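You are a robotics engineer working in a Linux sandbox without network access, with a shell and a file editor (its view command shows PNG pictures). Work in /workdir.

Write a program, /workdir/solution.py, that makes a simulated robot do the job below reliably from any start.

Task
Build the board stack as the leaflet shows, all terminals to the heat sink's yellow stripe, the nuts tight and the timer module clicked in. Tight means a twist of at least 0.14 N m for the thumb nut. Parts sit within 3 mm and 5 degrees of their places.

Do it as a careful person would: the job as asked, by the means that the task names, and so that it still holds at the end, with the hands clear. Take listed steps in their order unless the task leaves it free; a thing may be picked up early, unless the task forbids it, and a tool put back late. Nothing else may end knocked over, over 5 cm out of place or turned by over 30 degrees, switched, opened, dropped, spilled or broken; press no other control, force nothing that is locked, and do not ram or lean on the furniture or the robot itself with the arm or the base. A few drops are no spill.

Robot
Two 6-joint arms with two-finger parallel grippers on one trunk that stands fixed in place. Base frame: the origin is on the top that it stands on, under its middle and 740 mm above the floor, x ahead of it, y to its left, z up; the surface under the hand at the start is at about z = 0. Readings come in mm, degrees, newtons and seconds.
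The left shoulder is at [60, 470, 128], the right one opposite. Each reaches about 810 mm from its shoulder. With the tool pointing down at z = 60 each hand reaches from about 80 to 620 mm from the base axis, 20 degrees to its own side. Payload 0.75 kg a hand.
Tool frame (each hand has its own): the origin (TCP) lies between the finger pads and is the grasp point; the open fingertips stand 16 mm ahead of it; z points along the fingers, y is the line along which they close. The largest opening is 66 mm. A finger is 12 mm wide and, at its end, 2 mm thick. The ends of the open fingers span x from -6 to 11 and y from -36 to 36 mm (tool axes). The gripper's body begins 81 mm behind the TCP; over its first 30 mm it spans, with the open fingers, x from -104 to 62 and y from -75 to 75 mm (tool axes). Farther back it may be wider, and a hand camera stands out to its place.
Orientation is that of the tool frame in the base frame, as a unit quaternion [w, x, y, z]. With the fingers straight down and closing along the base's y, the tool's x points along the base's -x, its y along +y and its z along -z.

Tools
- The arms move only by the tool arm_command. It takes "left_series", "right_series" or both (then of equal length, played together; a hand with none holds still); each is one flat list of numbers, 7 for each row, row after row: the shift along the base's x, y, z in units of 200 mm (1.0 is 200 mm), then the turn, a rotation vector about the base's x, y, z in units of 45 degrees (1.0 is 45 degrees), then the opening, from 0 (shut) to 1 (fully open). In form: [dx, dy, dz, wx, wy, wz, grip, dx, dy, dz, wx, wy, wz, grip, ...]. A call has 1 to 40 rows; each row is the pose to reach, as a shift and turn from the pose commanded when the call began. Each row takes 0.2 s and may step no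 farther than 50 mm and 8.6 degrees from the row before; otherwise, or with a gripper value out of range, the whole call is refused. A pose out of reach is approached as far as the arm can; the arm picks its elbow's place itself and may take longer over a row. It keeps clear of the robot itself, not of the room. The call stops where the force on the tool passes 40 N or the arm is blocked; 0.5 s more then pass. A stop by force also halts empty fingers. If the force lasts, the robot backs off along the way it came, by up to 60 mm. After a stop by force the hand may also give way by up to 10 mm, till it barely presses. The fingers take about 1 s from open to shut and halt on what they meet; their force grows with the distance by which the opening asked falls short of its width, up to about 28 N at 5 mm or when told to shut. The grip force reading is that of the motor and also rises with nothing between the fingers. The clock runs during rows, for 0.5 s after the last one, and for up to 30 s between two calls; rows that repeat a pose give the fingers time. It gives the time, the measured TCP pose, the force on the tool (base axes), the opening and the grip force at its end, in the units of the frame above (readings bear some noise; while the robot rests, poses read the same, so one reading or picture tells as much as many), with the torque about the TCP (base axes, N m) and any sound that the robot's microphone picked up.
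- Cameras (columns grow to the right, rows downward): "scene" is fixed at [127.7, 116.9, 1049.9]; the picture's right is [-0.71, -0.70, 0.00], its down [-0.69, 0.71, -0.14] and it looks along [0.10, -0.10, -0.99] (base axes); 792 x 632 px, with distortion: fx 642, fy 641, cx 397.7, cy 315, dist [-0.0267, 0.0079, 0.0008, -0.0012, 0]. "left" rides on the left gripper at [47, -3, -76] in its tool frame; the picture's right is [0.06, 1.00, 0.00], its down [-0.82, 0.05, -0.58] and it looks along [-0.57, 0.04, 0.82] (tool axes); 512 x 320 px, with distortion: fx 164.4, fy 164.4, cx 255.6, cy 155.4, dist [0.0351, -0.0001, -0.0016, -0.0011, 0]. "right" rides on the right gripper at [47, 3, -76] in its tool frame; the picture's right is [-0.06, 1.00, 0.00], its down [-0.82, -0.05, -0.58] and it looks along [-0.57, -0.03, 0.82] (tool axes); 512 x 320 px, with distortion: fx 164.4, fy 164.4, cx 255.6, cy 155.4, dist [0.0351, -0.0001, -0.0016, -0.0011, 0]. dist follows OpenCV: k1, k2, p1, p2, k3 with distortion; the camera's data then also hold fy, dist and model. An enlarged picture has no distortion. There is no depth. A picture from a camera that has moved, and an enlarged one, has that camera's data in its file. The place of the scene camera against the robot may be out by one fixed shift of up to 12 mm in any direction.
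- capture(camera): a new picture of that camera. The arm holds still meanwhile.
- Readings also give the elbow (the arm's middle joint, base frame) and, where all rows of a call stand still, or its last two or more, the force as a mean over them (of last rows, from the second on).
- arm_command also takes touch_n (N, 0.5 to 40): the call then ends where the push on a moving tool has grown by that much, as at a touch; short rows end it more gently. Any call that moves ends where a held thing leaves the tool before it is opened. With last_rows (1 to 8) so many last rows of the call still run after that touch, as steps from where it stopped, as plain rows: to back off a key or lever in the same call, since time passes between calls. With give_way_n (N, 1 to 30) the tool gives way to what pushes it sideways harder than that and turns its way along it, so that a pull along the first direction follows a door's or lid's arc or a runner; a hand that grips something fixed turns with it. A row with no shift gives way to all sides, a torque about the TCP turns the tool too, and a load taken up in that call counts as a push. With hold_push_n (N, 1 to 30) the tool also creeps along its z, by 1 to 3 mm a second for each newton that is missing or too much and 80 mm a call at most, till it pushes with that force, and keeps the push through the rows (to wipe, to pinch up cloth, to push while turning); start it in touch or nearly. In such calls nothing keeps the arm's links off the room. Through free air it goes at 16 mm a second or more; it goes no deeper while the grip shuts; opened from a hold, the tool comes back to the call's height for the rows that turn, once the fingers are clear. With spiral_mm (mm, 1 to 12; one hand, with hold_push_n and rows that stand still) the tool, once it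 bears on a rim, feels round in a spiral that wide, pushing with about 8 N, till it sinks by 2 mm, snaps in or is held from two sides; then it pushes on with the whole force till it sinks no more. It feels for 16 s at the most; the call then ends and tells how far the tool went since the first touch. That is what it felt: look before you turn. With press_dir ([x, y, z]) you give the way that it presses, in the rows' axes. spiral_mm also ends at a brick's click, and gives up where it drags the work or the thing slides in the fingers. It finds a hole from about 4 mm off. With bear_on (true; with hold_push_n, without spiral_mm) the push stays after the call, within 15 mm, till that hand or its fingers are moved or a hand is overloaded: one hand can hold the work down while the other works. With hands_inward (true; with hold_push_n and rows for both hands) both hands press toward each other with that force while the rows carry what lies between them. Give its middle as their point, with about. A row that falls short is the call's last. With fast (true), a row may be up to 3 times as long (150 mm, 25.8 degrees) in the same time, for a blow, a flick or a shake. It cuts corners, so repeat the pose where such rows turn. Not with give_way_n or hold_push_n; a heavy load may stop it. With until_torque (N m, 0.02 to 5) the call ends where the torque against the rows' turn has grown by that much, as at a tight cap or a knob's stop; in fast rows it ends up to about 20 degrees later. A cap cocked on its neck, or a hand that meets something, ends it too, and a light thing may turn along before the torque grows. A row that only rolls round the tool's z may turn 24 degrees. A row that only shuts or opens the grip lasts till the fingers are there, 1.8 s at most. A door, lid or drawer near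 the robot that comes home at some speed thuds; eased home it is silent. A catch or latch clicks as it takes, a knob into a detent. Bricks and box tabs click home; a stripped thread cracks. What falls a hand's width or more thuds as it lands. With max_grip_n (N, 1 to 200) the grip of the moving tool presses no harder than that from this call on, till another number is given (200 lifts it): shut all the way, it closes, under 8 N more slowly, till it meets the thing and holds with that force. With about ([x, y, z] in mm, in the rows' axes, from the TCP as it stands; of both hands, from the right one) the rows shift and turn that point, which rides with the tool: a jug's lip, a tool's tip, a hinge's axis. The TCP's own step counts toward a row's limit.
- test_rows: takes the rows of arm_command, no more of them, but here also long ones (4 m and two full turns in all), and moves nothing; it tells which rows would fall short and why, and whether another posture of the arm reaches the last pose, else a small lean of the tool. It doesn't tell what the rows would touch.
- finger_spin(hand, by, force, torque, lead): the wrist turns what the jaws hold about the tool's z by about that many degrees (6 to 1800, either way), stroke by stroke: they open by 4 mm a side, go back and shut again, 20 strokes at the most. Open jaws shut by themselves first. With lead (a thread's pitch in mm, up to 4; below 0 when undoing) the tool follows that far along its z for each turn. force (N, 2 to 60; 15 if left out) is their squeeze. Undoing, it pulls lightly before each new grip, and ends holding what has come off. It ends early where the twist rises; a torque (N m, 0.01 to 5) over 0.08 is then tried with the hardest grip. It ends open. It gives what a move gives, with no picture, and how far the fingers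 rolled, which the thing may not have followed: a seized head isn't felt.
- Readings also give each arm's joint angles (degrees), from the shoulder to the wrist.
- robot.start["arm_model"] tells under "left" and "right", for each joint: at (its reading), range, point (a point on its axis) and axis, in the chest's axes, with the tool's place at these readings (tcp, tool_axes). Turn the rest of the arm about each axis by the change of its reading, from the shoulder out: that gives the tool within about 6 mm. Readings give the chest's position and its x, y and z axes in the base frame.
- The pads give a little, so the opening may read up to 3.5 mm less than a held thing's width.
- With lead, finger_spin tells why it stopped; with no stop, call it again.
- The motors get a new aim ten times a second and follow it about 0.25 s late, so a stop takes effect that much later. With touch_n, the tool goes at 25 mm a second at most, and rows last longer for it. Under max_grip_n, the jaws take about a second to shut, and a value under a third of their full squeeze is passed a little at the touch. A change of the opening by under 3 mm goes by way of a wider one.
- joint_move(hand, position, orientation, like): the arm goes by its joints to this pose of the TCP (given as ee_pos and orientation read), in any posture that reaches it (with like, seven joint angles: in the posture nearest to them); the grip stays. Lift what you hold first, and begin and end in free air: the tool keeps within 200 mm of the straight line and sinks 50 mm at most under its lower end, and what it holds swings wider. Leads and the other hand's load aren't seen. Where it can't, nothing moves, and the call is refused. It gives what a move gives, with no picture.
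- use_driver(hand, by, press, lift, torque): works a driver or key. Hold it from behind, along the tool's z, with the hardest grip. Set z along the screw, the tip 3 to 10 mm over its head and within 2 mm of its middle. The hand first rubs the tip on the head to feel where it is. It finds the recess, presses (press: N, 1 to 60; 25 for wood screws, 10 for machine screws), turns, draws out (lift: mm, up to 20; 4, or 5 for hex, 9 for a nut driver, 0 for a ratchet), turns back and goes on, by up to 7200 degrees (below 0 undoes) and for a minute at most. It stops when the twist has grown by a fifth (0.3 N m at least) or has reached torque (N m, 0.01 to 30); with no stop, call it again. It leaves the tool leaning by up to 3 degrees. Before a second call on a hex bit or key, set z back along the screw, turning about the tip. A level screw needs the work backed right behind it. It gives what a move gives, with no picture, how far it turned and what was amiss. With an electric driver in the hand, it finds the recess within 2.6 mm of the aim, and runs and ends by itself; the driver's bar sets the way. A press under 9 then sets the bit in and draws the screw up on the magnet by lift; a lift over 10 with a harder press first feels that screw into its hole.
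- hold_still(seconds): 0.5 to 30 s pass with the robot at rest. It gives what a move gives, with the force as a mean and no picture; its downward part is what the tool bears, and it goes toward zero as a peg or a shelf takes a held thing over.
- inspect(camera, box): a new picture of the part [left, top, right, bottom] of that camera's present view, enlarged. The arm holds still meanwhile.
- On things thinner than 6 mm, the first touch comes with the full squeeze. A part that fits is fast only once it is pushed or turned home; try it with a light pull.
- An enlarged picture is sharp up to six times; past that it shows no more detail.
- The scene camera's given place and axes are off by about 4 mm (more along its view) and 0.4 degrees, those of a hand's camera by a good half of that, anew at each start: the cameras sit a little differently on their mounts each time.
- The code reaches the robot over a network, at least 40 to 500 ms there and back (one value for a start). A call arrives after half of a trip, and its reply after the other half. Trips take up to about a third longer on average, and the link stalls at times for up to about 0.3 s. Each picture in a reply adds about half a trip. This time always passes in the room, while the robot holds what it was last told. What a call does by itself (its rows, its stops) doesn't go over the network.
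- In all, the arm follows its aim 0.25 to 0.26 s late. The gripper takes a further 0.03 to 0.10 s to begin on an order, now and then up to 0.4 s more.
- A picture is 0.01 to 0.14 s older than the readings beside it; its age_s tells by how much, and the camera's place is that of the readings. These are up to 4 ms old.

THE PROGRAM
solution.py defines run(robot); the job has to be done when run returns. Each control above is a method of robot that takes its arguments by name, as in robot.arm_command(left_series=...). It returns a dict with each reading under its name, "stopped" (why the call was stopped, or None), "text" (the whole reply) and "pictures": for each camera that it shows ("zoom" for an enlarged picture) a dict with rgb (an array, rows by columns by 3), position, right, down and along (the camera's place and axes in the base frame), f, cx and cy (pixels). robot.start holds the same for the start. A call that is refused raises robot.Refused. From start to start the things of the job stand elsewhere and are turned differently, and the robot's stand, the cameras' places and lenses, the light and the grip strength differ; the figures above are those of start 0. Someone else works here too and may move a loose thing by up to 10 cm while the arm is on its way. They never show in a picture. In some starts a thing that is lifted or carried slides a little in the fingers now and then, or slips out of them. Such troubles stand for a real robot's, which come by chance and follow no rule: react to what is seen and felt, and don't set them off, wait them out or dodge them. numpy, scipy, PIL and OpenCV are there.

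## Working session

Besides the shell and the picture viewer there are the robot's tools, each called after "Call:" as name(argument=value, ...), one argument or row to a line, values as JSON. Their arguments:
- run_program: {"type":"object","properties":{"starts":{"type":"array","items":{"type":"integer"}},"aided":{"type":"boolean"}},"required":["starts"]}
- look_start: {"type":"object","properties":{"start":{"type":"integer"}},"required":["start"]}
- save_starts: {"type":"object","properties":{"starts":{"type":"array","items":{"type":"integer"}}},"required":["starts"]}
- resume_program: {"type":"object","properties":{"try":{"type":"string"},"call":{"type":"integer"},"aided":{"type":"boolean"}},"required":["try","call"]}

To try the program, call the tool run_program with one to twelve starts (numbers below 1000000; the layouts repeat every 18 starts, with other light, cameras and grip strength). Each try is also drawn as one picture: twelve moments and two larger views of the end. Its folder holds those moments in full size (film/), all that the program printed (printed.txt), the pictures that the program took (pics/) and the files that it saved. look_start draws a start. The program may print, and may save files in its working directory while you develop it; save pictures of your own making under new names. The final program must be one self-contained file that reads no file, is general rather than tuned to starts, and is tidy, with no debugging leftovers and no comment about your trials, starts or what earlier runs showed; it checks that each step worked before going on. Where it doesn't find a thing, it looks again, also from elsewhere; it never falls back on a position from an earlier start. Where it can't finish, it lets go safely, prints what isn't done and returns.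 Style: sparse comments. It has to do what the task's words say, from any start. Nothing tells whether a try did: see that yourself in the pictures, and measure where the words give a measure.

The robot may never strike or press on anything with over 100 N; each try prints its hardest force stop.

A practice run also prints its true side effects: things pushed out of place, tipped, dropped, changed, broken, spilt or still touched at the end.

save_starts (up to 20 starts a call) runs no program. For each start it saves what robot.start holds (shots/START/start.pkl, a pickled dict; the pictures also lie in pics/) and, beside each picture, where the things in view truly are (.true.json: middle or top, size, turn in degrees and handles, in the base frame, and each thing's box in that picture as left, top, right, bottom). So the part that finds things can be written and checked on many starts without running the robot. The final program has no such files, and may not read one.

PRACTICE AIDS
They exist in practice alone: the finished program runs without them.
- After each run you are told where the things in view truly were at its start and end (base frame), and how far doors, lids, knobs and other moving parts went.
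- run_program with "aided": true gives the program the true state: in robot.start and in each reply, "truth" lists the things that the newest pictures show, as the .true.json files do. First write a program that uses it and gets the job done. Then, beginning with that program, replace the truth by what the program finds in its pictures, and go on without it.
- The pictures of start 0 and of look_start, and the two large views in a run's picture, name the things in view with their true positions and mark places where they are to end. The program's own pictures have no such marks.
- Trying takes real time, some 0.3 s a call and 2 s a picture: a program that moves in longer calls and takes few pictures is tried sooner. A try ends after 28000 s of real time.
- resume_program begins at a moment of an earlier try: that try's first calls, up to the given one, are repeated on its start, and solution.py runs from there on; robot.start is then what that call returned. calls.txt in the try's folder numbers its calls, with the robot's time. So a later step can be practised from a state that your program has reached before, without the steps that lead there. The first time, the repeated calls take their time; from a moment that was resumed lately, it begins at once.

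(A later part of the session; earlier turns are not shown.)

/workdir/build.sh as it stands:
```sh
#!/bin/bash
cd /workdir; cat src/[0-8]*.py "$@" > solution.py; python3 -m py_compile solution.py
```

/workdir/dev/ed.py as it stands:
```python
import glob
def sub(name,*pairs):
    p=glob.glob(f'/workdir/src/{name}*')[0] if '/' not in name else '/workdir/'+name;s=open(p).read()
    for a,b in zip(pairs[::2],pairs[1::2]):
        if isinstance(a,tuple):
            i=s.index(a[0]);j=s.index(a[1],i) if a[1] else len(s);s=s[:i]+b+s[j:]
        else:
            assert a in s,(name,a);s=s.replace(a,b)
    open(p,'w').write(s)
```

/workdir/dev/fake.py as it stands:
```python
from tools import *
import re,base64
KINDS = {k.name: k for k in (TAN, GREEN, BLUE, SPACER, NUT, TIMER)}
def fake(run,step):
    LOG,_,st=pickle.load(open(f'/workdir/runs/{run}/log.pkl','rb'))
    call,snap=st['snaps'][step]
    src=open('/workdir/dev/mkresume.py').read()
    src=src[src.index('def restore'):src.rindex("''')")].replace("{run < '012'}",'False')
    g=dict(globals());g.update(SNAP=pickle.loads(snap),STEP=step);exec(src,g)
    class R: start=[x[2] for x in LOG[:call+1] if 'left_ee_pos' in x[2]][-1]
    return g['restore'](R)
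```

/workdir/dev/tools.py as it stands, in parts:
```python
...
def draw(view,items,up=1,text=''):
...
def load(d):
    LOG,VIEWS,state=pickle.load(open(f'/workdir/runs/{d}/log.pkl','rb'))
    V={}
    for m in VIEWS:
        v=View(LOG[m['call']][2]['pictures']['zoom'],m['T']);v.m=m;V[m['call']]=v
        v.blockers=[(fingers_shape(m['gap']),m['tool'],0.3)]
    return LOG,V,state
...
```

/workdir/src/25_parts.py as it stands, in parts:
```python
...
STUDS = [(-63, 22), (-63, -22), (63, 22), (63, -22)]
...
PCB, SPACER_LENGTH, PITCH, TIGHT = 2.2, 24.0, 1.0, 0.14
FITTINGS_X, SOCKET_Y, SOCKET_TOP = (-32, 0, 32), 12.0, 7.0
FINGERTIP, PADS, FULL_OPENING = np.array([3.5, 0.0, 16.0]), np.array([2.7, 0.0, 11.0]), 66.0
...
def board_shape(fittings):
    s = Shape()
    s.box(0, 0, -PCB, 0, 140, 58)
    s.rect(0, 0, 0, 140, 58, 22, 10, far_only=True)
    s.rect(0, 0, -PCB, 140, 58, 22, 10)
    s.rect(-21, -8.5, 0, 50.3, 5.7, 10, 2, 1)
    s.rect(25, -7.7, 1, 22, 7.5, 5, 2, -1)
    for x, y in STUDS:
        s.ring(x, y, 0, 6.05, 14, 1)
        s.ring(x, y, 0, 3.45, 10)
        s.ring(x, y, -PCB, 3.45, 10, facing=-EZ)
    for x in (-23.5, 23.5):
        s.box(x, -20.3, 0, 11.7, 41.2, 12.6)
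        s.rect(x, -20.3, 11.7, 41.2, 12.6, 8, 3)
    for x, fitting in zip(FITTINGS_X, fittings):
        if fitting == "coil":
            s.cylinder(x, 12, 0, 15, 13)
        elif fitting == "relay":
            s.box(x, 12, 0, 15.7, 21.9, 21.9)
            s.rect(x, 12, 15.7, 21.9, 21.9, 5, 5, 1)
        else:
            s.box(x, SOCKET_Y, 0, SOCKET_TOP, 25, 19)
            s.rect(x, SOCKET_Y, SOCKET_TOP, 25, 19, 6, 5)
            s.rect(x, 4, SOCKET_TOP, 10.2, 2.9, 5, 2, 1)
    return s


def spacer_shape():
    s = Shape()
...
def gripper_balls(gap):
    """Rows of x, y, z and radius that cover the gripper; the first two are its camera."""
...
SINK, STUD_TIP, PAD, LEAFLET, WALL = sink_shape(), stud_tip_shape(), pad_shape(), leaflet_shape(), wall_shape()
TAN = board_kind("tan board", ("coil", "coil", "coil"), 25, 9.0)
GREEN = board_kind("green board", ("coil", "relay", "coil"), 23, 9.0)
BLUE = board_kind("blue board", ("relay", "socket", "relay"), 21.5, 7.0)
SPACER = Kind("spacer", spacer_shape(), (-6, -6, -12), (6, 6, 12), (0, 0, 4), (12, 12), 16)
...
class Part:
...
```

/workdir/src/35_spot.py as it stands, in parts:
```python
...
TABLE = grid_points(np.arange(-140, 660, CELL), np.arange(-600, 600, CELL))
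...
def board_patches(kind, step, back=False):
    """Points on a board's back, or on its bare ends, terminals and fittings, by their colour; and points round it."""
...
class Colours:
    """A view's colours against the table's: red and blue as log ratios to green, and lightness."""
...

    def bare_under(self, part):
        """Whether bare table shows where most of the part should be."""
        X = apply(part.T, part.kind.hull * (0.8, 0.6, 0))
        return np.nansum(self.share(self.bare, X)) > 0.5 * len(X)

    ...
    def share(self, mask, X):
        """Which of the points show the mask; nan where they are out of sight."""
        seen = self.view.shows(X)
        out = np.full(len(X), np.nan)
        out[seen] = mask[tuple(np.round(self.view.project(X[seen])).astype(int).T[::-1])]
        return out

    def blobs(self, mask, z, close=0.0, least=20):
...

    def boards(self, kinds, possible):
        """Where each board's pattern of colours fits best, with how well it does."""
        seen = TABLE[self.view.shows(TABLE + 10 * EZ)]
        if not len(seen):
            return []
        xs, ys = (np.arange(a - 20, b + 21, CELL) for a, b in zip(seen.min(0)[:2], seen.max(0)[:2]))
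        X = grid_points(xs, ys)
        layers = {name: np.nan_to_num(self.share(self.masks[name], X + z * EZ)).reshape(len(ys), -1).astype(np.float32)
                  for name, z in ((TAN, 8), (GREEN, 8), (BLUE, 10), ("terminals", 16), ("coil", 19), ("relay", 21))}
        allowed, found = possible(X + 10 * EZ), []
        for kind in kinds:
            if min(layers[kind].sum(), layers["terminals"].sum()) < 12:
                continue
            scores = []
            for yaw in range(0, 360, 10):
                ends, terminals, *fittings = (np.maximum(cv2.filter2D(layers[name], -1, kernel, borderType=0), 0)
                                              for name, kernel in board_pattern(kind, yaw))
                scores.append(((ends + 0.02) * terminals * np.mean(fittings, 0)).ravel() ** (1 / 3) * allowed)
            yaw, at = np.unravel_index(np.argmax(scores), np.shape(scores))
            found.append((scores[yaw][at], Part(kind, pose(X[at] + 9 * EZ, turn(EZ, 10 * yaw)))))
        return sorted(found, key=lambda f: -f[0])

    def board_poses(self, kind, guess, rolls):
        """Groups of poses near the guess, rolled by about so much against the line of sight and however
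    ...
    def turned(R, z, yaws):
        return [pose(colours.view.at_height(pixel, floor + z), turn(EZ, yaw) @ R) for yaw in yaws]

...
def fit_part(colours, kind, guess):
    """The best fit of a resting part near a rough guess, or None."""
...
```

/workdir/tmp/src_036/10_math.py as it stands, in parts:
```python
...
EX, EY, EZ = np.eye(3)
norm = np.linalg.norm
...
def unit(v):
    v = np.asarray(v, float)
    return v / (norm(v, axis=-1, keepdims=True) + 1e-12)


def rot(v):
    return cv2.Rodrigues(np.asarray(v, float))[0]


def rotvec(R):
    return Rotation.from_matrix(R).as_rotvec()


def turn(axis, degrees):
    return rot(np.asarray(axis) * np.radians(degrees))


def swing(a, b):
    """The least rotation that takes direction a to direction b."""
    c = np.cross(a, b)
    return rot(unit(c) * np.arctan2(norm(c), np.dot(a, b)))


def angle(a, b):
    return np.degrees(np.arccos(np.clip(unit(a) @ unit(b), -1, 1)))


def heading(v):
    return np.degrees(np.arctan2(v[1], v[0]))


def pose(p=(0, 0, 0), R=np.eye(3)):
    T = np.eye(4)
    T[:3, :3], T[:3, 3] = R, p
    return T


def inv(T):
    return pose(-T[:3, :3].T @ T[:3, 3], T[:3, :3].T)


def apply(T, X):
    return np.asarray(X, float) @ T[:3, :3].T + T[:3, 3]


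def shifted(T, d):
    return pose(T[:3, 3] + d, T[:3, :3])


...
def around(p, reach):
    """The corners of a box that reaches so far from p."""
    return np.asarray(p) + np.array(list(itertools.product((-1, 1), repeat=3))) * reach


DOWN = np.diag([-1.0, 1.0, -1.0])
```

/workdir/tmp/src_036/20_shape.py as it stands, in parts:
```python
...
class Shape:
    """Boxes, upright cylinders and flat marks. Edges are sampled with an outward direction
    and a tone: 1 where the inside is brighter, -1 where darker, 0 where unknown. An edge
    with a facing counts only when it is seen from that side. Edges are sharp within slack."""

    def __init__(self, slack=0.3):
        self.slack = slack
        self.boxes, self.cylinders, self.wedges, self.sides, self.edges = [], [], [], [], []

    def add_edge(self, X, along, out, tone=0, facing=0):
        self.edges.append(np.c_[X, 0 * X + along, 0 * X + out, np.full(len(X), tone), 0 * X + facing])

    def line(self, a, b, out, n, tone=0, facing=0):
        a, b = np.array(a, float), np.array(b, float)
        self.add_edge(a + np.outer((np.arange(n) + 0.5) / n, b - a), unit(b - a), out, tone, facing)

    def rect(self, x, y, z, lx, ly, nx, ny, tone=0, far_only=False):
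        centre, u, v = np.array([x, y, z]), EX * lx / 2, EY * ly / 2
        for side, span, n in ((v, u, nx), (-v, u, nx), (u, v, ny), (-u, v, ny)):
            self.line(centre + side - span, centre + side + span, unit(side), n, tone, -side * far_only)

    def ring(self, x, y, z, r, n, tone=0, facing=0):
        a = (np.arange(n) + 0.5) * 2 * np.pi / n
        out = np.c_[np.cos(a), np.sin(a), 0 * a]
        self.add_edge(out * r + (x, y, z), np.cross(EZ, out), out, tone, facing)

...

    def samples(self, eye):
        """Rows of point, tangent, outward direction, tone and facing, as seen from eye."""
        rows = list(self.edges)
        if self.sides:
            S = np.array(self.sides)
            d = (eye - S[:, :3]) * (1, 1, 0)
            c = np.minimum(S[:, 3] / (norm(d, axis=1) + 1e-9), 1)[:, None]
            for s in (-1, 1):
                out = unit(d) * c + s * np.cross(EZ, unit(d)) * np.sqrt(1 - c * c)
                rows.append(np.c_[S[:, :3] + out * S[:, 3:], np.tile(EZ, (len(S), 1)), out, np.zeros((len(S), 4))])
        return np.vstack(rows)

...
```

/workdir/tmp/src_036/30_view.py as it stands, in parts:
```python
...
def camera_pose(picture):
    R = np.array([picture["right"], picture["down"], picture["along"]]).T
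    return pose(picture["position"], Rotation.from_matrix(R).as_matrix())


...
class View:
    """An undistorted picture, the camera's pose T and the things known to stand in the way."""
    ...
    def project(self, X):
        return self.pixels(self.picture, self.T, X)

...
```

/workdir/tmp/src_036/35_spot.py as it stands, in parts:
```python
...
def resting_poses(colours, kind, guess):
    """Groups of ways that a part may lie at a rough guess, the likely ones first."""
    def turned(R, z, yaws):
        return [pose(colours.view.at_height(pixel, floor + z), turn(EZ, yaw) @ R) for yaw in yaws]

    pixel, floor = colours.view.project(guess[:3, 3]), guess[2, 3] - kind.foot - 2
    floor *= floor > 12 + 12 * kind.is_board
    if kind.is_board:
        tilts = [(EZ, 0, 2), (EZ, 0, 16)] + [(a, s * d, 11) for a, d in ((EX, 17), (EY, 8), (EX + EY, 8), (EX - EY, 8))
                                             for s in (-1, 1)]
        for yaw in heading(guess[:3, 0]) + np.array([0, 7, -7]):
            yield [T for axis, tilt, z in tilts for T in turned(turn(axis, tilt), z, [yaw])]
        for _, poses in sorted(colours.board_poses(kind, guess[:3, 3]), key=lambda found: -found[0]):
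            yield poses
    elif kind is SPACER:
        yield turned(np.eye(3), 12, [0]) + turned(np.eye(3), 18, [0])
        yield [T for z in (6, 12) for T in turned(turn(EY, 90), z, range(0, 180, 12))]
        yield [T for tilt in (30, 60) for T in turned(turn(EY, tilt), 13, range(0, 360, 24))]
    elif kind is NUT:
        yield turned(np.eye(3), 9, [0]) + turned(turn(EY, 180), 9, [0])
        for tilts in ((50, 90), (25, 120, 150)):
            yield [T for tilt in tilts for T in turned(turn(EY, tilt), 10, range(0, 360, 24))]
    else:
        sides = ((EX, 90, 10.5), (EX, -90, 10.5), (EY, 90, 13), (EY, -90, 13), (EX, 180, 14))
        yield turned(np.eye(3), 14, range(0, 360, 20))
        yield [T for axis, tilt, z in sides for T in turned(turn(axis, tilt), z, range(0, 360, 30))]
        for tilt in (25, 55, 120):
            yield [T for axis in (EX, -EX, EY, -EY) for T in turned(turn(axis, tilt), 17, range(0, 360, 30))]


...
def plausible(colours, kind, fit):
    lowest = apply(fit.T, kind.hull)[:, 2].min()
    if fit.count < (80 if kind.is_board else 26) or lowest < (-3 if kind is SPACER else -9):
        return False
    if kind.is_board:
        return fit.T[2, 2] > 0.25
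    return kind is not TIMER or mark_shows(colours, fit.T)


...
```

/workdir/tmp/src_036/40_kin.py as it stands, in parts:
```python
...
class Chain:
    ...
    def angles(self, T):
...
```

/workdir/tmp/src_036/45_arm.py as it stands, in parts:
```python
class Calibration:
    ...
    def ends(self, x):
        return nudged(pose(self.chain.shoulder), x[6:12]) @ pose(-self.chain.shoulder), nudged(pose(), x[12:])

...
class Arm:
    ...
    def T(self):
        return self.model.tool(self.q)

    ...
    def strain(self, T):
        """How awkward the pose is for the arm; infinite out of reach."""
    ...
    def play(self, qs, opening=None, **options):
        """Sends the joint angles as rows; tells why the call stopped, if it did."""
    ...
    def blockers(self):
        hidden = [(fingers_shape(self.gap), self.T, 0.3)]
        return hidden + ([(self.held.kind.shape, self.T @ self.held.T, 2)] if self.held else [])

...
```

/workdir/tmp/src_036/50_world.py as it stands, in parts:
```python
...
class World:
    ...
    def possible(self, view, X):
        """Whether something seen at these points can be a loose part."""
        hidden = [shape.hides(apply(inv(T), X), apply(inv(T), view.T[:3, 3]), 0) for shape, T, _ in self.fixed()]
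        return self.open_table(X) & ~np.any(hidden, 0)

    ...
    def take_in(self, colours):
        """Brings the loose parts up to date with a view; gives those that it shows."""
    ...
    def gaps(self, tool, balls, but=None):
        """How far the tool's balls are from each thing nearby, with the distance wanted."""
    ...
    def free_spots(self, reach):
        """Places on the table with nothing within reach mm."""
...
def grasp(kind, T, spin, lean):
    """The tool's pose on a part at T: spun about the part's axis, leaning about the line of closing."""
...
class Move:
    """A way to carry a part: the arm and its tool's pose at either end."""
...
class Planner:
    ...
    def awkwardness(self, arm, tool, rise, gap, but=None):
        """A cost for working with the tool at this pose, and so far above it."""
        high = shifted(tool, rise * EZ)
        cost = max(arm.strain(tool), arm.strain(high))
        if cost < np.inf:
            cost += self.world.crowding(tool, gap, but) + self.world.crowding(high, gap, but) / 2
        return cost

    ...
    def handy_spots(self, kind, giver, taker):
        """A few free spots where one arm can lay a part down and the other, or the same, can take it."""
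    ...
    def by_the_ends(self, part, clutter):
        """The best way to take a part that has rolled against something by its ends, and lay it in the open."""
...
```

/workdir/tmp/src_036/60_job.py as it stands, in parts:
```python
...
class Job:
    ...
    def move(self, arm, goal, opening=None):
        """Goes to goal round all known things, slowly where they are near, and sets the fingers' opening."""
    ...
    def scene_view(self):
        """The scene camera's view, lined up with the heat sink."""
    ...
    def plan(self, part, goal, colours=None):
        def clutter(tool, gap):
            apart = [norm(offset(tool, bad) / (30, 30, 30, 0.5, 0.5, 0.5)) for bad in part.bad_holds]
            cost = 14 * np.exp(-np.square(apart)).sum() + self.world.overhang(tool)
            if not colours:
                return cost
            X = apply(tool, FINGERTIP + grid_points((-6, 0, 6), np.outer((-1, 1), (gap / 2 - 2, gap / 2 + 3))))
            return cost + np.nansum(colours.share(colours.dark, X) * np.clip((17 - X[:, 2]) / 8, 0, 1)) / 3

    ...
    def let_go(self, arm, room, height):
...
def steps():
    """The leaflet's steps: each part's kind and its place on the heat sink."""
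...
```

View /workdir/tmp/a.png

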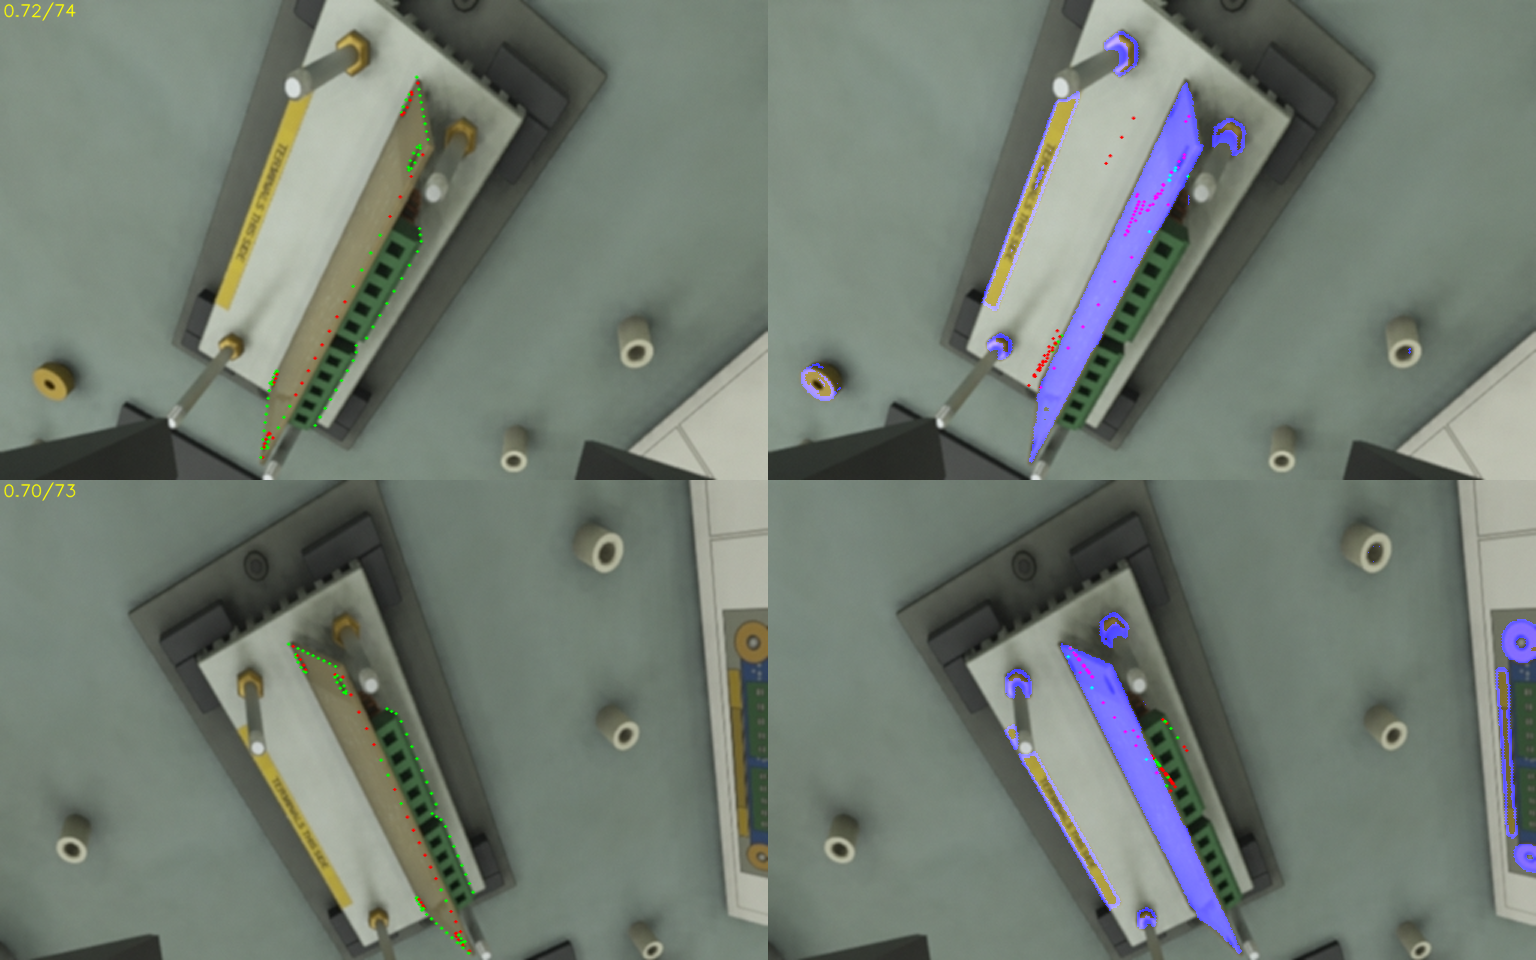

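View /workdir/tmp/b.png

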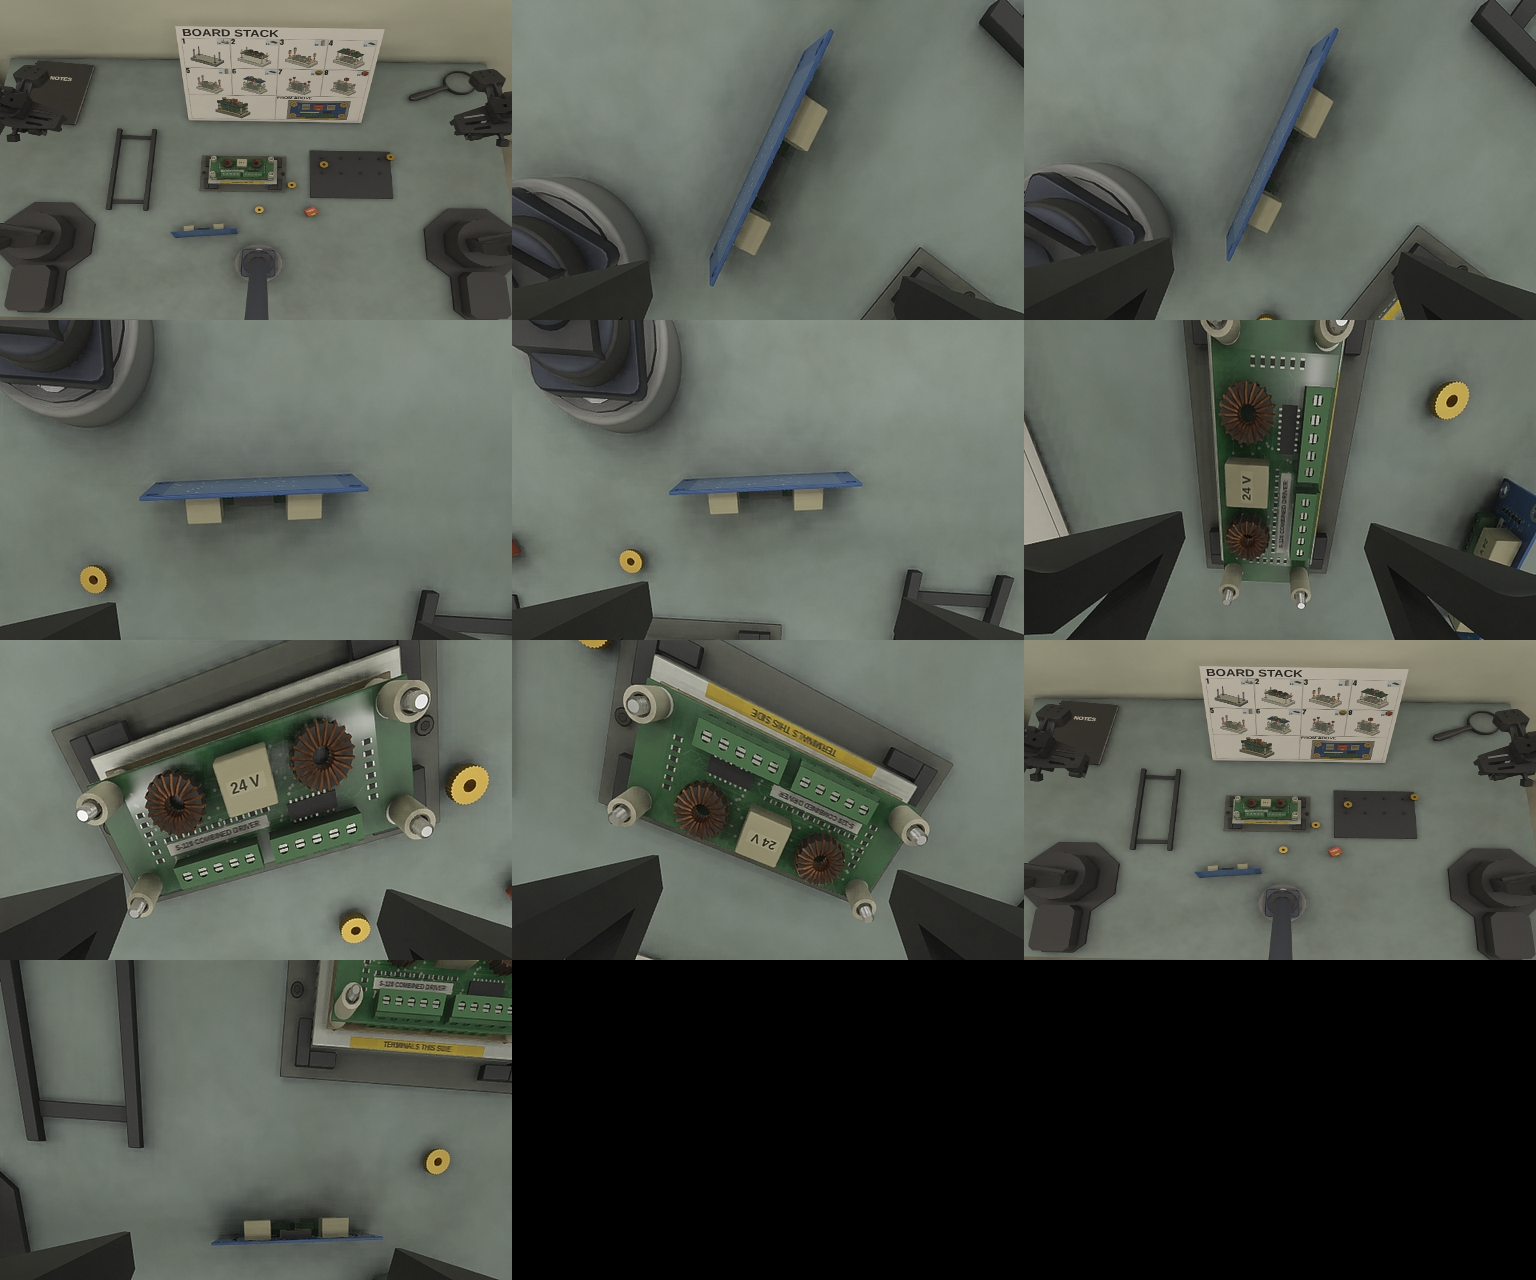

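```bash
cd /workdir && cp tmp/src_036/35_spot.py src/35_spot.py && cat > tmp/e.py <<'E'
import sys; sys.path.insert(0,'dev')
from ed import sub
sub('20', '''    with a facing counts only when it is seen from that side. Edges are sharp within slack."""

    def __init__(self, slack=0.3):
        self.slack = slack
''', '''    with a facing counts only when it is seen from that side. Edges are sharp within slack.
    From the side and from below, a shape with a frame shows only the frame's silhouette."""

    def __init__(self, slack=0.3):
        self.slack, self.frame = slack, None
''',
'''    def samples(self, eye):
        """Rows of point, tangent, outward direction, tone and facing, as seen from eye."""
''', '''    def frame_boxes(self):
        self.frame = Shape()
        outs = [out for out in np.array(list(itertools.product((-1, 0, 1), repeat=3))) if out @ out == 2]
        for (low, high), out in itertools.product(np.array(self.boxes), outs):
            middle, half = (low + high + out * (high - low)) / 2, (out == 0) * (high - low) / 2
            self.frame.line(middle - half, middle + half, out, int(norm(half) / 2.2) + 1)

    def samples(self, eye):
        """Rows of point, tangent, outward direction, tone and facing, as seen from eye."""
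        if self.frame and eye[2] < 0.3 * norm(eye):
            S = self.frame.samples(eye)
            sight, out = eye - S[:, :3], S[:, 6:9]
            return S[np.abs((sight * out).sum(1)) < np.abs((sight * np.cross(out, S[:, 3:6])).sum(1))]
''')
sub('25', '''        s.ring(x, y, -PCB, 3.45, 10, facing=-EZ)
''', '',
'''            s.rect(x, 4, SOCKET_TOP, 10.2, 2.9, 5, 2, 1)
''', '''            s.rect(x, 4, SOCKET_TOP, 10.2, 2.9, 5, 2, 1)
    s.frame_boxes()
    for x, y in STUDS:
        s.frame.ring(x, y, -PCB, 3.45, 10)
''')
sub('35', '''        return fit.T[2, 2] > 0.25
''', '''        side = unit(apply(inv(fit.T), colours.view.T[:3, 3]))[2]
        return side > 0.3 or (colours.matches if side > -0.2 else colours.matches_back)(kind, fit.T)
''',
'''    def bare_under(self''', '''    def matches_back(self, kind, T):
        """Whether a board at T shows its own colour also where its terminals and fittings are."""
        seen = [self.share(self.masks[kind], apply(T, X * (1, 1, 0))) for X in board_patches(kind, 7)[0].values()]
        return all(np.nansum(patch) >= 0.5 * np.isfinite(patch).sum() for patch in seen)

    def bare_under(self''',
'''    def boards(self, kinds, possible):''', '''    def backs(self, kind, z):
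        """Where, at this height, the back or the edge of such a board may be."""
        return [b.footprint for b in self.blobs(self.masks[kind], z, 8, 500) if 115 < b.length < 180 and b.width < 72]

    def boards(self, kinds, possible):''',
'''            yield poses
    elif''', '''            yield poses
        rolls = [(180, 16)] + [(s * roll, z) for roll in (55, 80, 104, 135) for s in (-1, 1) for z in (28, 48)]
        for back in colours.backs(kind, floor + 20):
            pixel, yaw = colours.view.project(back[:3, 3]), heading(back[:3, 0])
            yield [T for roll, z in rolls for T in turned(turn(EX, roll), z, (yaw, yaw + 180))]
    elif''')
E
python3 tmp/e.py; cat runs/036_start106/pics/342_zoom.json
cat > tmp/v2.py <<'E'
import sys,time,json
sys.path.insert(0,'dev')
from tools import *
ims=[]
cs=(('035_start84',50,TAN,(272.9,-17.4,28.2)),('035_start84',54,TAN,(272.9,-17.4,28.2)),('035_start87',368,BLUE,(211,95.7,4.2)),('035_start91',194,GREEN,(161,103,4.2)),('035_start83',488,BLUE,(475,-35,4.2)),('035_start95',181,GREEN,(300,30,60)),('106',342,BLUE,0),('106',346,BLUE,0),('106',359,BLUE,0))
last=None
for r,c,kind,p in cs:
    if r=='106':
        j=json.load(open(f'runs/036_start106/pics/{c}_zoom.json')); j['rgb']=cv2.imread(f'runs/036_start106/pics/{c}_zoom.png')[:,:,::-1].copy()
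        v=View(j,camera_pose(j)); col=Colours(v,np.median(v.rgb.reshape(-1,3),0)); p=(87,118,4.2)
    else:
        if r!=last: LOG,V,st=load(r); last=r
        v=V[c]; v.blockers.append((SINK,st['sink'],0.5)); col=Colours(v,v.m['table'])
    t=time.time(); f=fit_part(col,kind,pose(p))
    txt=f'{r[-2:]} {c} '+(f'{f.share:.2f}/{f.count} {f.T[:3,3].round()} tilt {angle(f.T[:3,2],EZ):.0f} y_up {f.T[2,1]:.1f}' if f else 'none')
    print(txt,round(time.time()-t,1), [(np.round(b.span),round(b.area),round(b.length),round(b.width)) for b in col.blobs(col.masks[kind],15,8,500)])
    ims.append(draw(v,[(kind.shape,f.T)] if f else [],1,txt))
ims=[cv2.resize(i,(512,320)) for i in ims]
cv2.imwrite('tmp/a.png',np.vstack([np.hstack(ims[i:i+3]) for i in (0,3,6)])[:,:,::-1])
E
python3 tmp/v2.py
```

```text
{"position": [88.3, 121.9, 285.0], "right": [0.8361, 0.5486, 0.003], "down": [0.4934, -0.7543, 0.4333], "along": [0.24, -0.3607, -0.9013], "f": 385.3, "cx": 258.9, "cy": 354.9, "age_s": 0.038}84 50 none 2.4 [(array([11., 11.]), 89, 11, 11), (array([196.,  29.]), 2286, 159, 32), (array([99.,  8.]), 660, 89, 9), (array([24., 20.]), 249, 21, 17)]
84 54 0.92/88 [263. -26.  48.] tilt 105 y_up -1.0 3.2 [(array([12., 11.]), 102, 13, 11), (array([144.,  19.]), 815, 117, 18), (array([186.,  22.]), 2133, 159, 23), (array([104.,   9.]), 702, 94, 9)]
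87 368 0.95/125 [206.  87.  18.] tilt 176 y_up 0.0 3.4 [(array([143.,  60.]), 7417, 140, 60)]
91 194 1.00/118 [159. 121.  14.] tilt 171 y_up -0.1 3.7 [(array([143.,  59.]), 7799, 138, 59), (array([64., 18.]), 966, 65, 18)]
83 488 0.96/129 [469. -29.  17.] tilt 176 y_up 0.0 3.0 [(array([41., 35.]), 577, 40, 30), (array([139.,  61.]), 7399, 133, 62)]
95 181 0.76/158 [298.  43.  73.] tilt 52 y_up -0.8 2.2 [(array([204.,  47.]), 5072, 169, 50)]
06 342 0.82/146 [ 88. 118.  24.] tilt 90 y_up 1.0 1.9 [(array([163.,  11.]), 1427, 157, 11)]
06 346 0.91/134 [ 83. 117.  24.] tilt 99 y_up 1.0 1.6 [(array([157.,  11.]), 1561, 154, 12)]
06 359 0.87/118 [ 85. 116.  27.] tilt 103 y_up 1.0 2.9 [(array([155.,   4.]), 469, 152, 5)]
```

View /workdir/tmp/a.png

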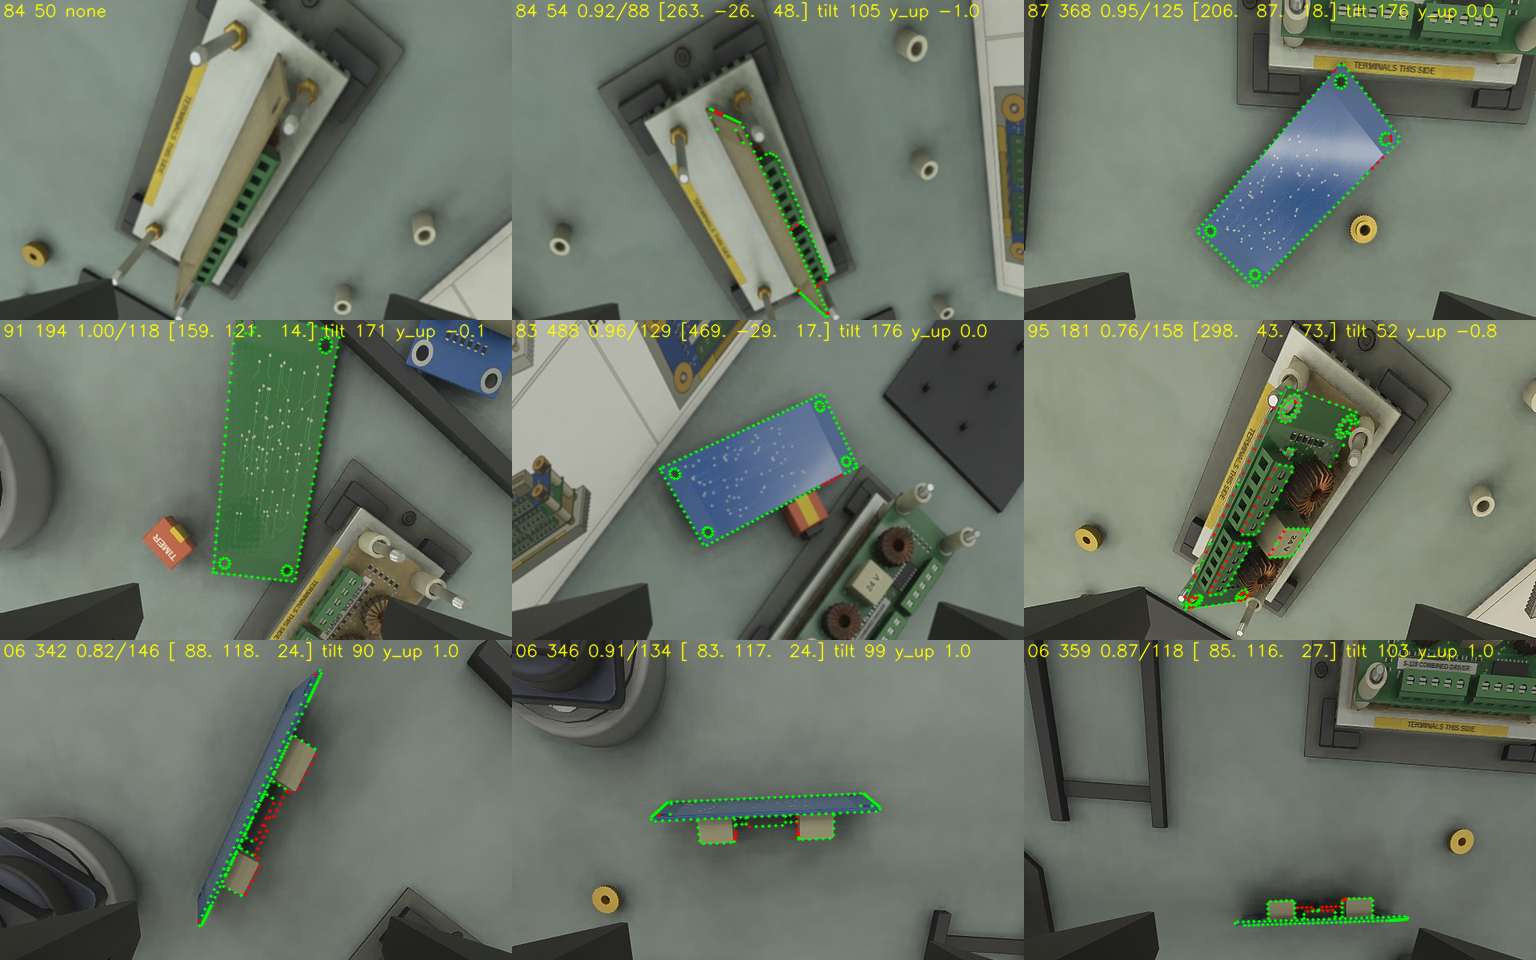

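```bash
cd /workdir && cat > tmp/e.py <<'E'
import sys; sys.path.insert(0,'dev')
from ed import sub
sub('20', 'int(norm(half) / 2.2) + 1', 'int(norm(half) / 1.7) + 1')
sub('35', ('''        for _, poses in sorted(colours.board_poses''', '''    elif kind is SPACER:
        yield turned'''),
'''        rolls = [(0, 5), (25, 16), (-25, 16), (180, 16), *itertools.product((55, -55, 80, -80, 104, -104, 135, -135), (28, 48))]
        for back in colours.backs(kind, floor + 20):
            pixel, yaw = colours.view.project(back[:3, 3]), heading(back[:3, 0])
            yield [T for roll, z in rolls for T in turned(turn(EX, roll), z, (yaw, yaw + 180))]
        for _, poses in sorted(colours.board_poses(kind, guess[:3, 3]), key=lambda found: -found[0]):
            yield poses
''',
'''        rolls = [(0, 5), (25, 16), (-25, 16), (180, 16), *itertools.product((55, -55, 80, -80, 104, -104, 135, -135), (28, 48))]
''', '''        rolls = [(0, 5), (25, 16), (-25, 16), (180, 16)]
        rolls += [(s * roll, z) for roll in (55, 80, 104, 135) for s in (-1, 1) for z in (28, 48)]
''',
'''        for kind in kinds:
            if min(layers''', '''        for kind in kinds:
            found += [(0.301, Part(kind, T)) for T in self.backs(kind, 15) if possible(T[None, :3, 3])[0]]
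            if min(layers''')
sub('45', 'self.gap < min(self.held.kind.widths) - 6', 'self.gap < self.held.width - 6')
sub('50', '''    pads = FINGERTIP - (0.8, 0, 5)
''', '', 'R @ pads, R)', 'R @ PADS, R)',
'''def at_rest(kind, T):
    """The pose nearest to T in which a part rests on the table."""''',
'''def other_holds(part):
    """Holds for a part that lies badly: an extra cost, the tool's pose, the width and the part's turn when set down.
    A round part is taken by its ends. A board is taken off its middle, by the edge that stands up or, if it lies
    upside down, by its sides."""
    kind = part.kind
    if kind.is_round and abs(part.T[2, 2]) < 0.3:
        across = pose(part.p - 3 * EZ, turn(EZ, heading(part.T[:3, 2]) + 90))
        for spin, lean in itertools.product((0, 180), range(-30, 31, 10)):
            yield (lean / 16) ** 2, grasp(kind, across, spin, lean), kind.foot + kind.top, part.T[:3, :3]
    fitting = SOCKET_TOP if kind is BLUE else 15.3
    for side, spin in itertools.product((-1, 1), (0, 180)) if kind.is_board else ():
        for extra, point, roll, leans, width, R in (
                (0, (32 * side, -1.3, 10), 0, (0, 20, 40), 50.6, np.eye(3)),
                (0, (0, -20, 4.75), 90, (0, 25), 13.9, turn(EX, -60)),
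                (0, (0, 16, (fitting - PCB) / 2), -90, (0, 25), fitting + PCB, turn(EX, 60)),
                (0, (50 * side, 0, 1), 180, (45, 35), 58, turn(EY, -75 * side)),
                (20, (15 * side, 0, 1), 180, (0, 25), 58, turn(EX, 180))):
            for rank, lean in enumerate(leans):
                hold = pose(point, turn(EX, roll) @ turn(EY, lean * side) @ turn(EZ, spin) @ DOWN) @ pose(-PADS)
                yield extra + 2 * rank, part.T @ hold, width, R


def at_rest(kind, T):
    """The pose nearest to T in which a part rests on the table; a steep board only stands on its edge."""''',
'''    else:
        up = R[:, 2 if''', '''    elif not kind.is_board or abs(R[2, 2]) > 0.75:
        up = R[:, 2 if''',
('    def by_the_ends', '    def refuge'),
'''    def into_the_open(self, part, clutter):
        """The best way to take a part that lies badly, and set it down where it can be taken as usual."""
        kind, best = part.kind, Move()
        for arm in self.arms:
            spots = list(self.handy_spots(kind, arm, arm))
            for extra, pick, width, R in other_holds(part):
                gap = min(width + kind.room, FULL_OPENING)
                if pick[2, 2] > -0.5 or apply(pick, around(FINGERTIP, (5, gap / 2, 0)))[:, 2].min() < 0:
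                    continue
                cost = 25 + extra + self.awkwardness(arm, pick, 30, gap, part) + clutter(pick, gap)
                for spot, yaw in itertools.product(spots, range(0, 360, 30)) if cost < best.cost else ():
                    put = at_rest(kind, pose(spot, turn(EZ, yaw) @ R)) @ inv(part.T) @ pick
                    onward = self.awkwardness(arm, put, 30, gap) + arm.model.angles(put)[5] ** 4 / 8
                    best = min(best, Move(cost + onward, arm, pick, put, width, True))
        return best

''',
'''        if best.cost > 25 and part.kind.is_round and abs(part.T[2, 2]) < 0.3:
            best = min(best, self.by_the_ends(part, clutter))
        return best
''', '''        return min(best, self.into_the_open(part, clutter)) if best.cost > 25 else best
''',
'''    def best(self, part, goal, clutter):
''', '''    def best(self, part, goal, clutter):
        if part.kind.is_board and part.T[2, 2] < 0.25:
            return self.into_the_open(part, clutter)
''')
sub('60', '''        way = T[:3, 2] if kind.is_board else EZ
        arm = move.arm
''', '''        arm, way = move.arm, unit(EZ - move.pick[2, 1] * move.pick[:3, 1])
''',
'''        part.home, part.T = part.T, inv(arm.T) @ part.T
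        part.T[1, 3] -= apply(part.T, kind.grip)[1]
''', '''        part.grip = apply(inv(part.T) @ pick, PADS) if kind.is_board else kind.grip
        part.home, part.T, part.width = part.T, inv(arm.T) @ part.T, min(move.width, *kind.widths)
        part.T[1, 3] -= apply(part.T, part.grip)[1]
''',
'pose(apply(part.T, kind.grip)), refit', 'pose(apply(part.T, part.grip)), refit',
'''        part.T = arm.T @ part.T
        self.let_go(arm, 14, arm.T[2, 3] + 35)
''', '''        part.T, arm.held = arm.T @ part.T, None
        if part.kind.is_board and 0 < rest[2, 2] < 0.9:
            self.lay_flat(arm, part)
        self.let_go(arm, 14, arm.T[2, 3] + 35)
''',
'''    def set_down(self, arm, rest):''', '''    @staticmethod
    def lay_flat(arm, board):
        """Tips a board that stands on an edge onto its back: it slides down a finger, or swings between the pads."""
        pads, pinched = arm.T @ pose(PADS), arm.gap < 30
        edge = min(apply(board.T, board.kind.hull), key=lambda p: p[2])
        fall, rise, path = rotvec(swing(board.T[:3, 2], EZ)), rotvec(swing(pads[:3, 2], -EZ)), []
        for k in np.linspace(0, 1, 21)[1:]:
            x, y, z = edge + rot(k * fall) @ (pads[:3, 3] - edge)
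            path.append(pose((x, y, max(z, 28 if pinched else 12)), rot(k * k * rise) @ pads[:3, :3]) @ pose(-PADS))
        if pinched:
            arm.play([arm.q] * 6, np.linspace(arm.gap + 4, FULL_OPENING, 6))
        arm.play([arm.model.angles(T) for T in path])
        board.T = pose(edge, rot(fall)) @ shifted(board.T, -edge)

    def set_down(self, arm, rest):''')
E
python3 tmp/e.py; ./build.sh; python3 dev/lint.py
cat > tmp/v4.py <<'E'
import sys,time,json
sys.path.insert(0,'dev')
from fake import *
cs=(('035_start84',0,50,TAN,(272.9,-17.4,28.2)),('035_start87',10,368,BLUE,(211,95.7,4.2)),('035_start91',5,194,GREEN,(161,103,4.2)),('035_start83',10,488,BLUE,(475,-35,4.2)),('035_start95',5,181,GREEN,(300,30,60)),('035_start94',5,161,GREEN,(75,-10,4.2)))
for r,step,c,kind,p in cs:
    LOG,V,st=load(r); job=fake(r,step); w=job.world
    v=V[c]; v.blockers.append((SINK,st['sink'],0.5)); col=Colours(v,v.m['table'])
    t=time.time(); f=fit_part(col,kind,pose(p)); t1=time.time()
    part=Part(kind,f.T); part.fitted=True
    w.parts=[q for q in w.parts if q.kind is not kind]+[part]
    goal=w.sink@pose(list(steps())[step][1])
    try: m=job.plan(part,goal,col)
    except Trouble as e: print(r,e); continue
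    print(r,f'{f.share:.2f}/{f.count} tilt {angle(f.T[:3,2],EZ):.0f}',m.arm.hand,round(m.cost,1),'w',m.width,'grip',apply(inv(part.T)@m.pick,PADS).round(),'leans',round(angle(m.pick[:3,2],-EZ)),round(angle(m.put[:3,2],-EZ)),m.put[:3,3].round(),np.degrees(m.arm.model.angles(m.pick)).round(),np.degrees(m.arm.model.angles(m.put)).round(),len(w.free_spots(101)),round(t1-t,1),round(time.time()-t1,1))
E
python3 tmp/v4.py
```

```text
unused globals ['run']
unused attrs ['__lt__']
unknown attrs ['FIRM', 'LIGHT', 'LOOSE', 'REACH']
long lines 0
035_start84 the tan board cannot be reached
035_start87 0.96/153 tilt 176 left 27.5 w 58 grip [50. -0.  1.] leans 49 60 [ 91. 200. 120.] [ -94.   18.  133.   97.   36. -139.] [-53.  19. 112. -43.  92. -37.] 84 2.1 0.3
035_start91 the green board cannot be reached
035_start83 0.96/156 tilt 175 right 30.4 w 58 grip [-50.   0.   1.] leans 40 70 [ 388. -479.  118.] [ 39.  39.  90.  47.  22. -70.] [-29.  39.  88.  50. 102.  44.] 90 2.0 0.1
035_start95 0.76/158 tilt 52 left 25.5 w 13.9 grip [ -0. -20.   5.] leans 38 30 [343. 413.  55.] [-75.  34.  80.  40.  63.  -5.] [-28.  19. 109.  27.  70. -42.] 9 2.4 0.2
035_start94 the green board cannot be reached
```

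```bash
cd /workdir && cat > tmp/v5.py <<'E'
import sys,time,json
sys.path.insert(0,'dev')
from fake import *
cs=(('035_start84',0,50,TAN,(272.9,-17.4,28.2)),('035_start91',5,194,GREEN,(161,103,4.2)),('035_start94',5,161,GREEN,(75,-10,4.2)))
ims=[]
for r,step,c,kind,p in cs:
    LOG,V,st=load(r); job=fake(r,step); w=job.world
    sc=[x[2] for x in LOG[:c] if x[0]=='capture'][-1]
    job.robot=type('R',(),{'capture':staticmethod(lambda camera: sc)}); w.take_in(job.scene_view())
    v=V[c]; v.blockers.append((SINK,st['sink'],0.5)); col=Colours(v,v.m['table'])
    f=fit_part(col,kind,pose(p))
    part=Part(kind,f.T); part.fitted=True
    w.parts=[q for q in w.parts if q.kind is not kind]+[part]
    print(r,[len(w.free_spots(x)) for x in (101,90,80,70)])
    for arm in job.arms:
        o=[(round(job.planner.awkwardness(arm,pick,30,min(wd+18,66),part),1),round(arm.strain(pick),1),wd,apply(inv(part.T)@pick,PADS)[0].round(),round(angle(pick[:3,2],-EZ)),w.gaps(pick,gripper_balls(round(min(wd+18,66))),part)[:,0].round().tolist()) for e,pick,wd,R in other_holds(part) if pick[2,2]<-0.5]
        for x in sorted(o)[:5]: print('  ',arm.hand,*x)
    cols=len(np.unique(TABLE[:,0])); ims.append(cv2.resize((w.bare.reshape(-1,cols)*255).astype(np.uint8).T[::-1,::-1],None,fx=1.7,fy=1.7))
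cv2.imwrite('tmp/a.png',np.hstack(ims))
E
python3 tmp/v5.py
```

```text
035_start84 [8, 23, 42, 71]
   left 0.1 0.1 13.9 -0.0 27 [6.0, 999962.0, 135.0, 166.0, 291.0, 95.0]
   left 0.1 0.1 13.9 0.0 27 [20.0, 999962.0, 135.0, 165.0, 291.0, 106.0]
   left 0.9 0.4 13.9 -0.0 3 [24.0, 999962.0, 143.0, 169.0, 290.0, 131.0]
   left 0.9 0.4 13.9 -0.0 3 [24.0, 999962.0, 143.0, 169.0, 290.0, 131.0]
   left 1.3 0.7 13.9 0.0 3 [22.0, 999962.0, 143.0, 169.0, 290.0, 127.0]
   right 0.0 0.0 13.9 0.0 3 [22.0, 999962.0, 143.0, 169.0, 290.0, 127.0]
   right 0.0 0.0 13.9 0.0 3 [22.0, 999962.0, 143.0, 169.0, 290.0, 127.0]
   right 0.0 0.0 13.9 -0.0 3 [24.0, 999962.0, 143.0, 169.0, 290.0, 131.0]
   right 0.0 0.0 13.9 -0.0 3 [24.0, 999962.0, 143.0, 169.0, 290.0, 131.0]
   right 0.1 0.1 13.9 0.0 23 [7.0, 999962.0, 137.0, 175.0, 290.0, 103.0]
035_start91 [35, 64, 103, 130]
   left 0.0 0.0 58 15.0 9 [13.0, 15.0, 212.0, 88.0, 395.0, 87.0]
   left 3.9 3.9 58 15.0 26 [15.0, 39.0, 227.0, 94.0, 415.0, 29.0, 58.0]
   left 68.9 0.0 58 -15.0 9 [-3.0, -4.0, 201.0, 85.0, 382.0, 25.0, 87.0]
   left 133.0 0.0 58 -15.0 27 [-9.0, -10.0, 179.0, 84.0, 366.0, 12.0, 68.0]
   left 155.3 0.4 58 -50.0 36 [-11.0, -12.0, 157.0, 90.0, 347.0, 4.0, 41.0]
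   right 67.8 0.2 58 -15.0 27 [-2.0, -5.0, 181.0, 84.0, 367.0, 16.0, 57.0]
   right 133.2 0.2 58 -15.0 27 [-9.0, -10.0, 179.0, 84.0, 366.0, 12.0, 68.0]
   right 155.0 0.5 58 -50.0 36 [-11.0, -12.0, 157.0, 90.0, 347.0, 4.0, 41.0]
   right 170.6 0.5 58 -50.0 36 [-9.0, -13.0, 158.0, 89.0, 348.0, 4.0, 41.0]
   right 209.3 0.9 58 -50.0 46 [-15.0, -12.0, 149.0, 91.0, 341.0, 5.0, 24.0]
035_start94 [0, 3, 14, 36]
   left 48.4 4.1 50.6 32.0 20 [11.0, 24.0, 201.0, -6.0, 415.0, 83.0]
   left 102.1 0.0 50.6 32.0 0 [24.0, 31.0, 207.0, -13.0, 418.0, 87.0]
   left 113.0 0.9 50.6 -32.0 20 [25.0, 34.0, 221.0, -14.0, 426.0, 65.0]
   left 167.6 0.0 50.6 -32.0 0 [26.0, 34.0, 217.0, -19.0, 423.0, 87.0]
   left inf inf 50.6 -32.0 0 [25.0, 34.0, 219.0, -18.0, 423.0, 87.0]
   right 68.6 0.9 50.6 32.0 20 [11.0, 27.0, 202.0, -9.0, 416.0, 64.0]
   right 104.6 3.8 50.6 -32.0 20 [25.0, 34.0, 221.0, -12.0, 426.0, 85.0]
   right 120.4 0.0 50.6 32.0 0 [24.0, 31.0, 208.0, -14.0, 419.0, 87.0]
   right 150.5 0.0 50.6 -32.0 0 [25.0, 34.0, 219.0, -18.0, 423.0, 87.0]
   right inf inf 50.6 -32.0 0 [26.0, 34.0, 217.0, -19.0, 423.0, 87.0]
```

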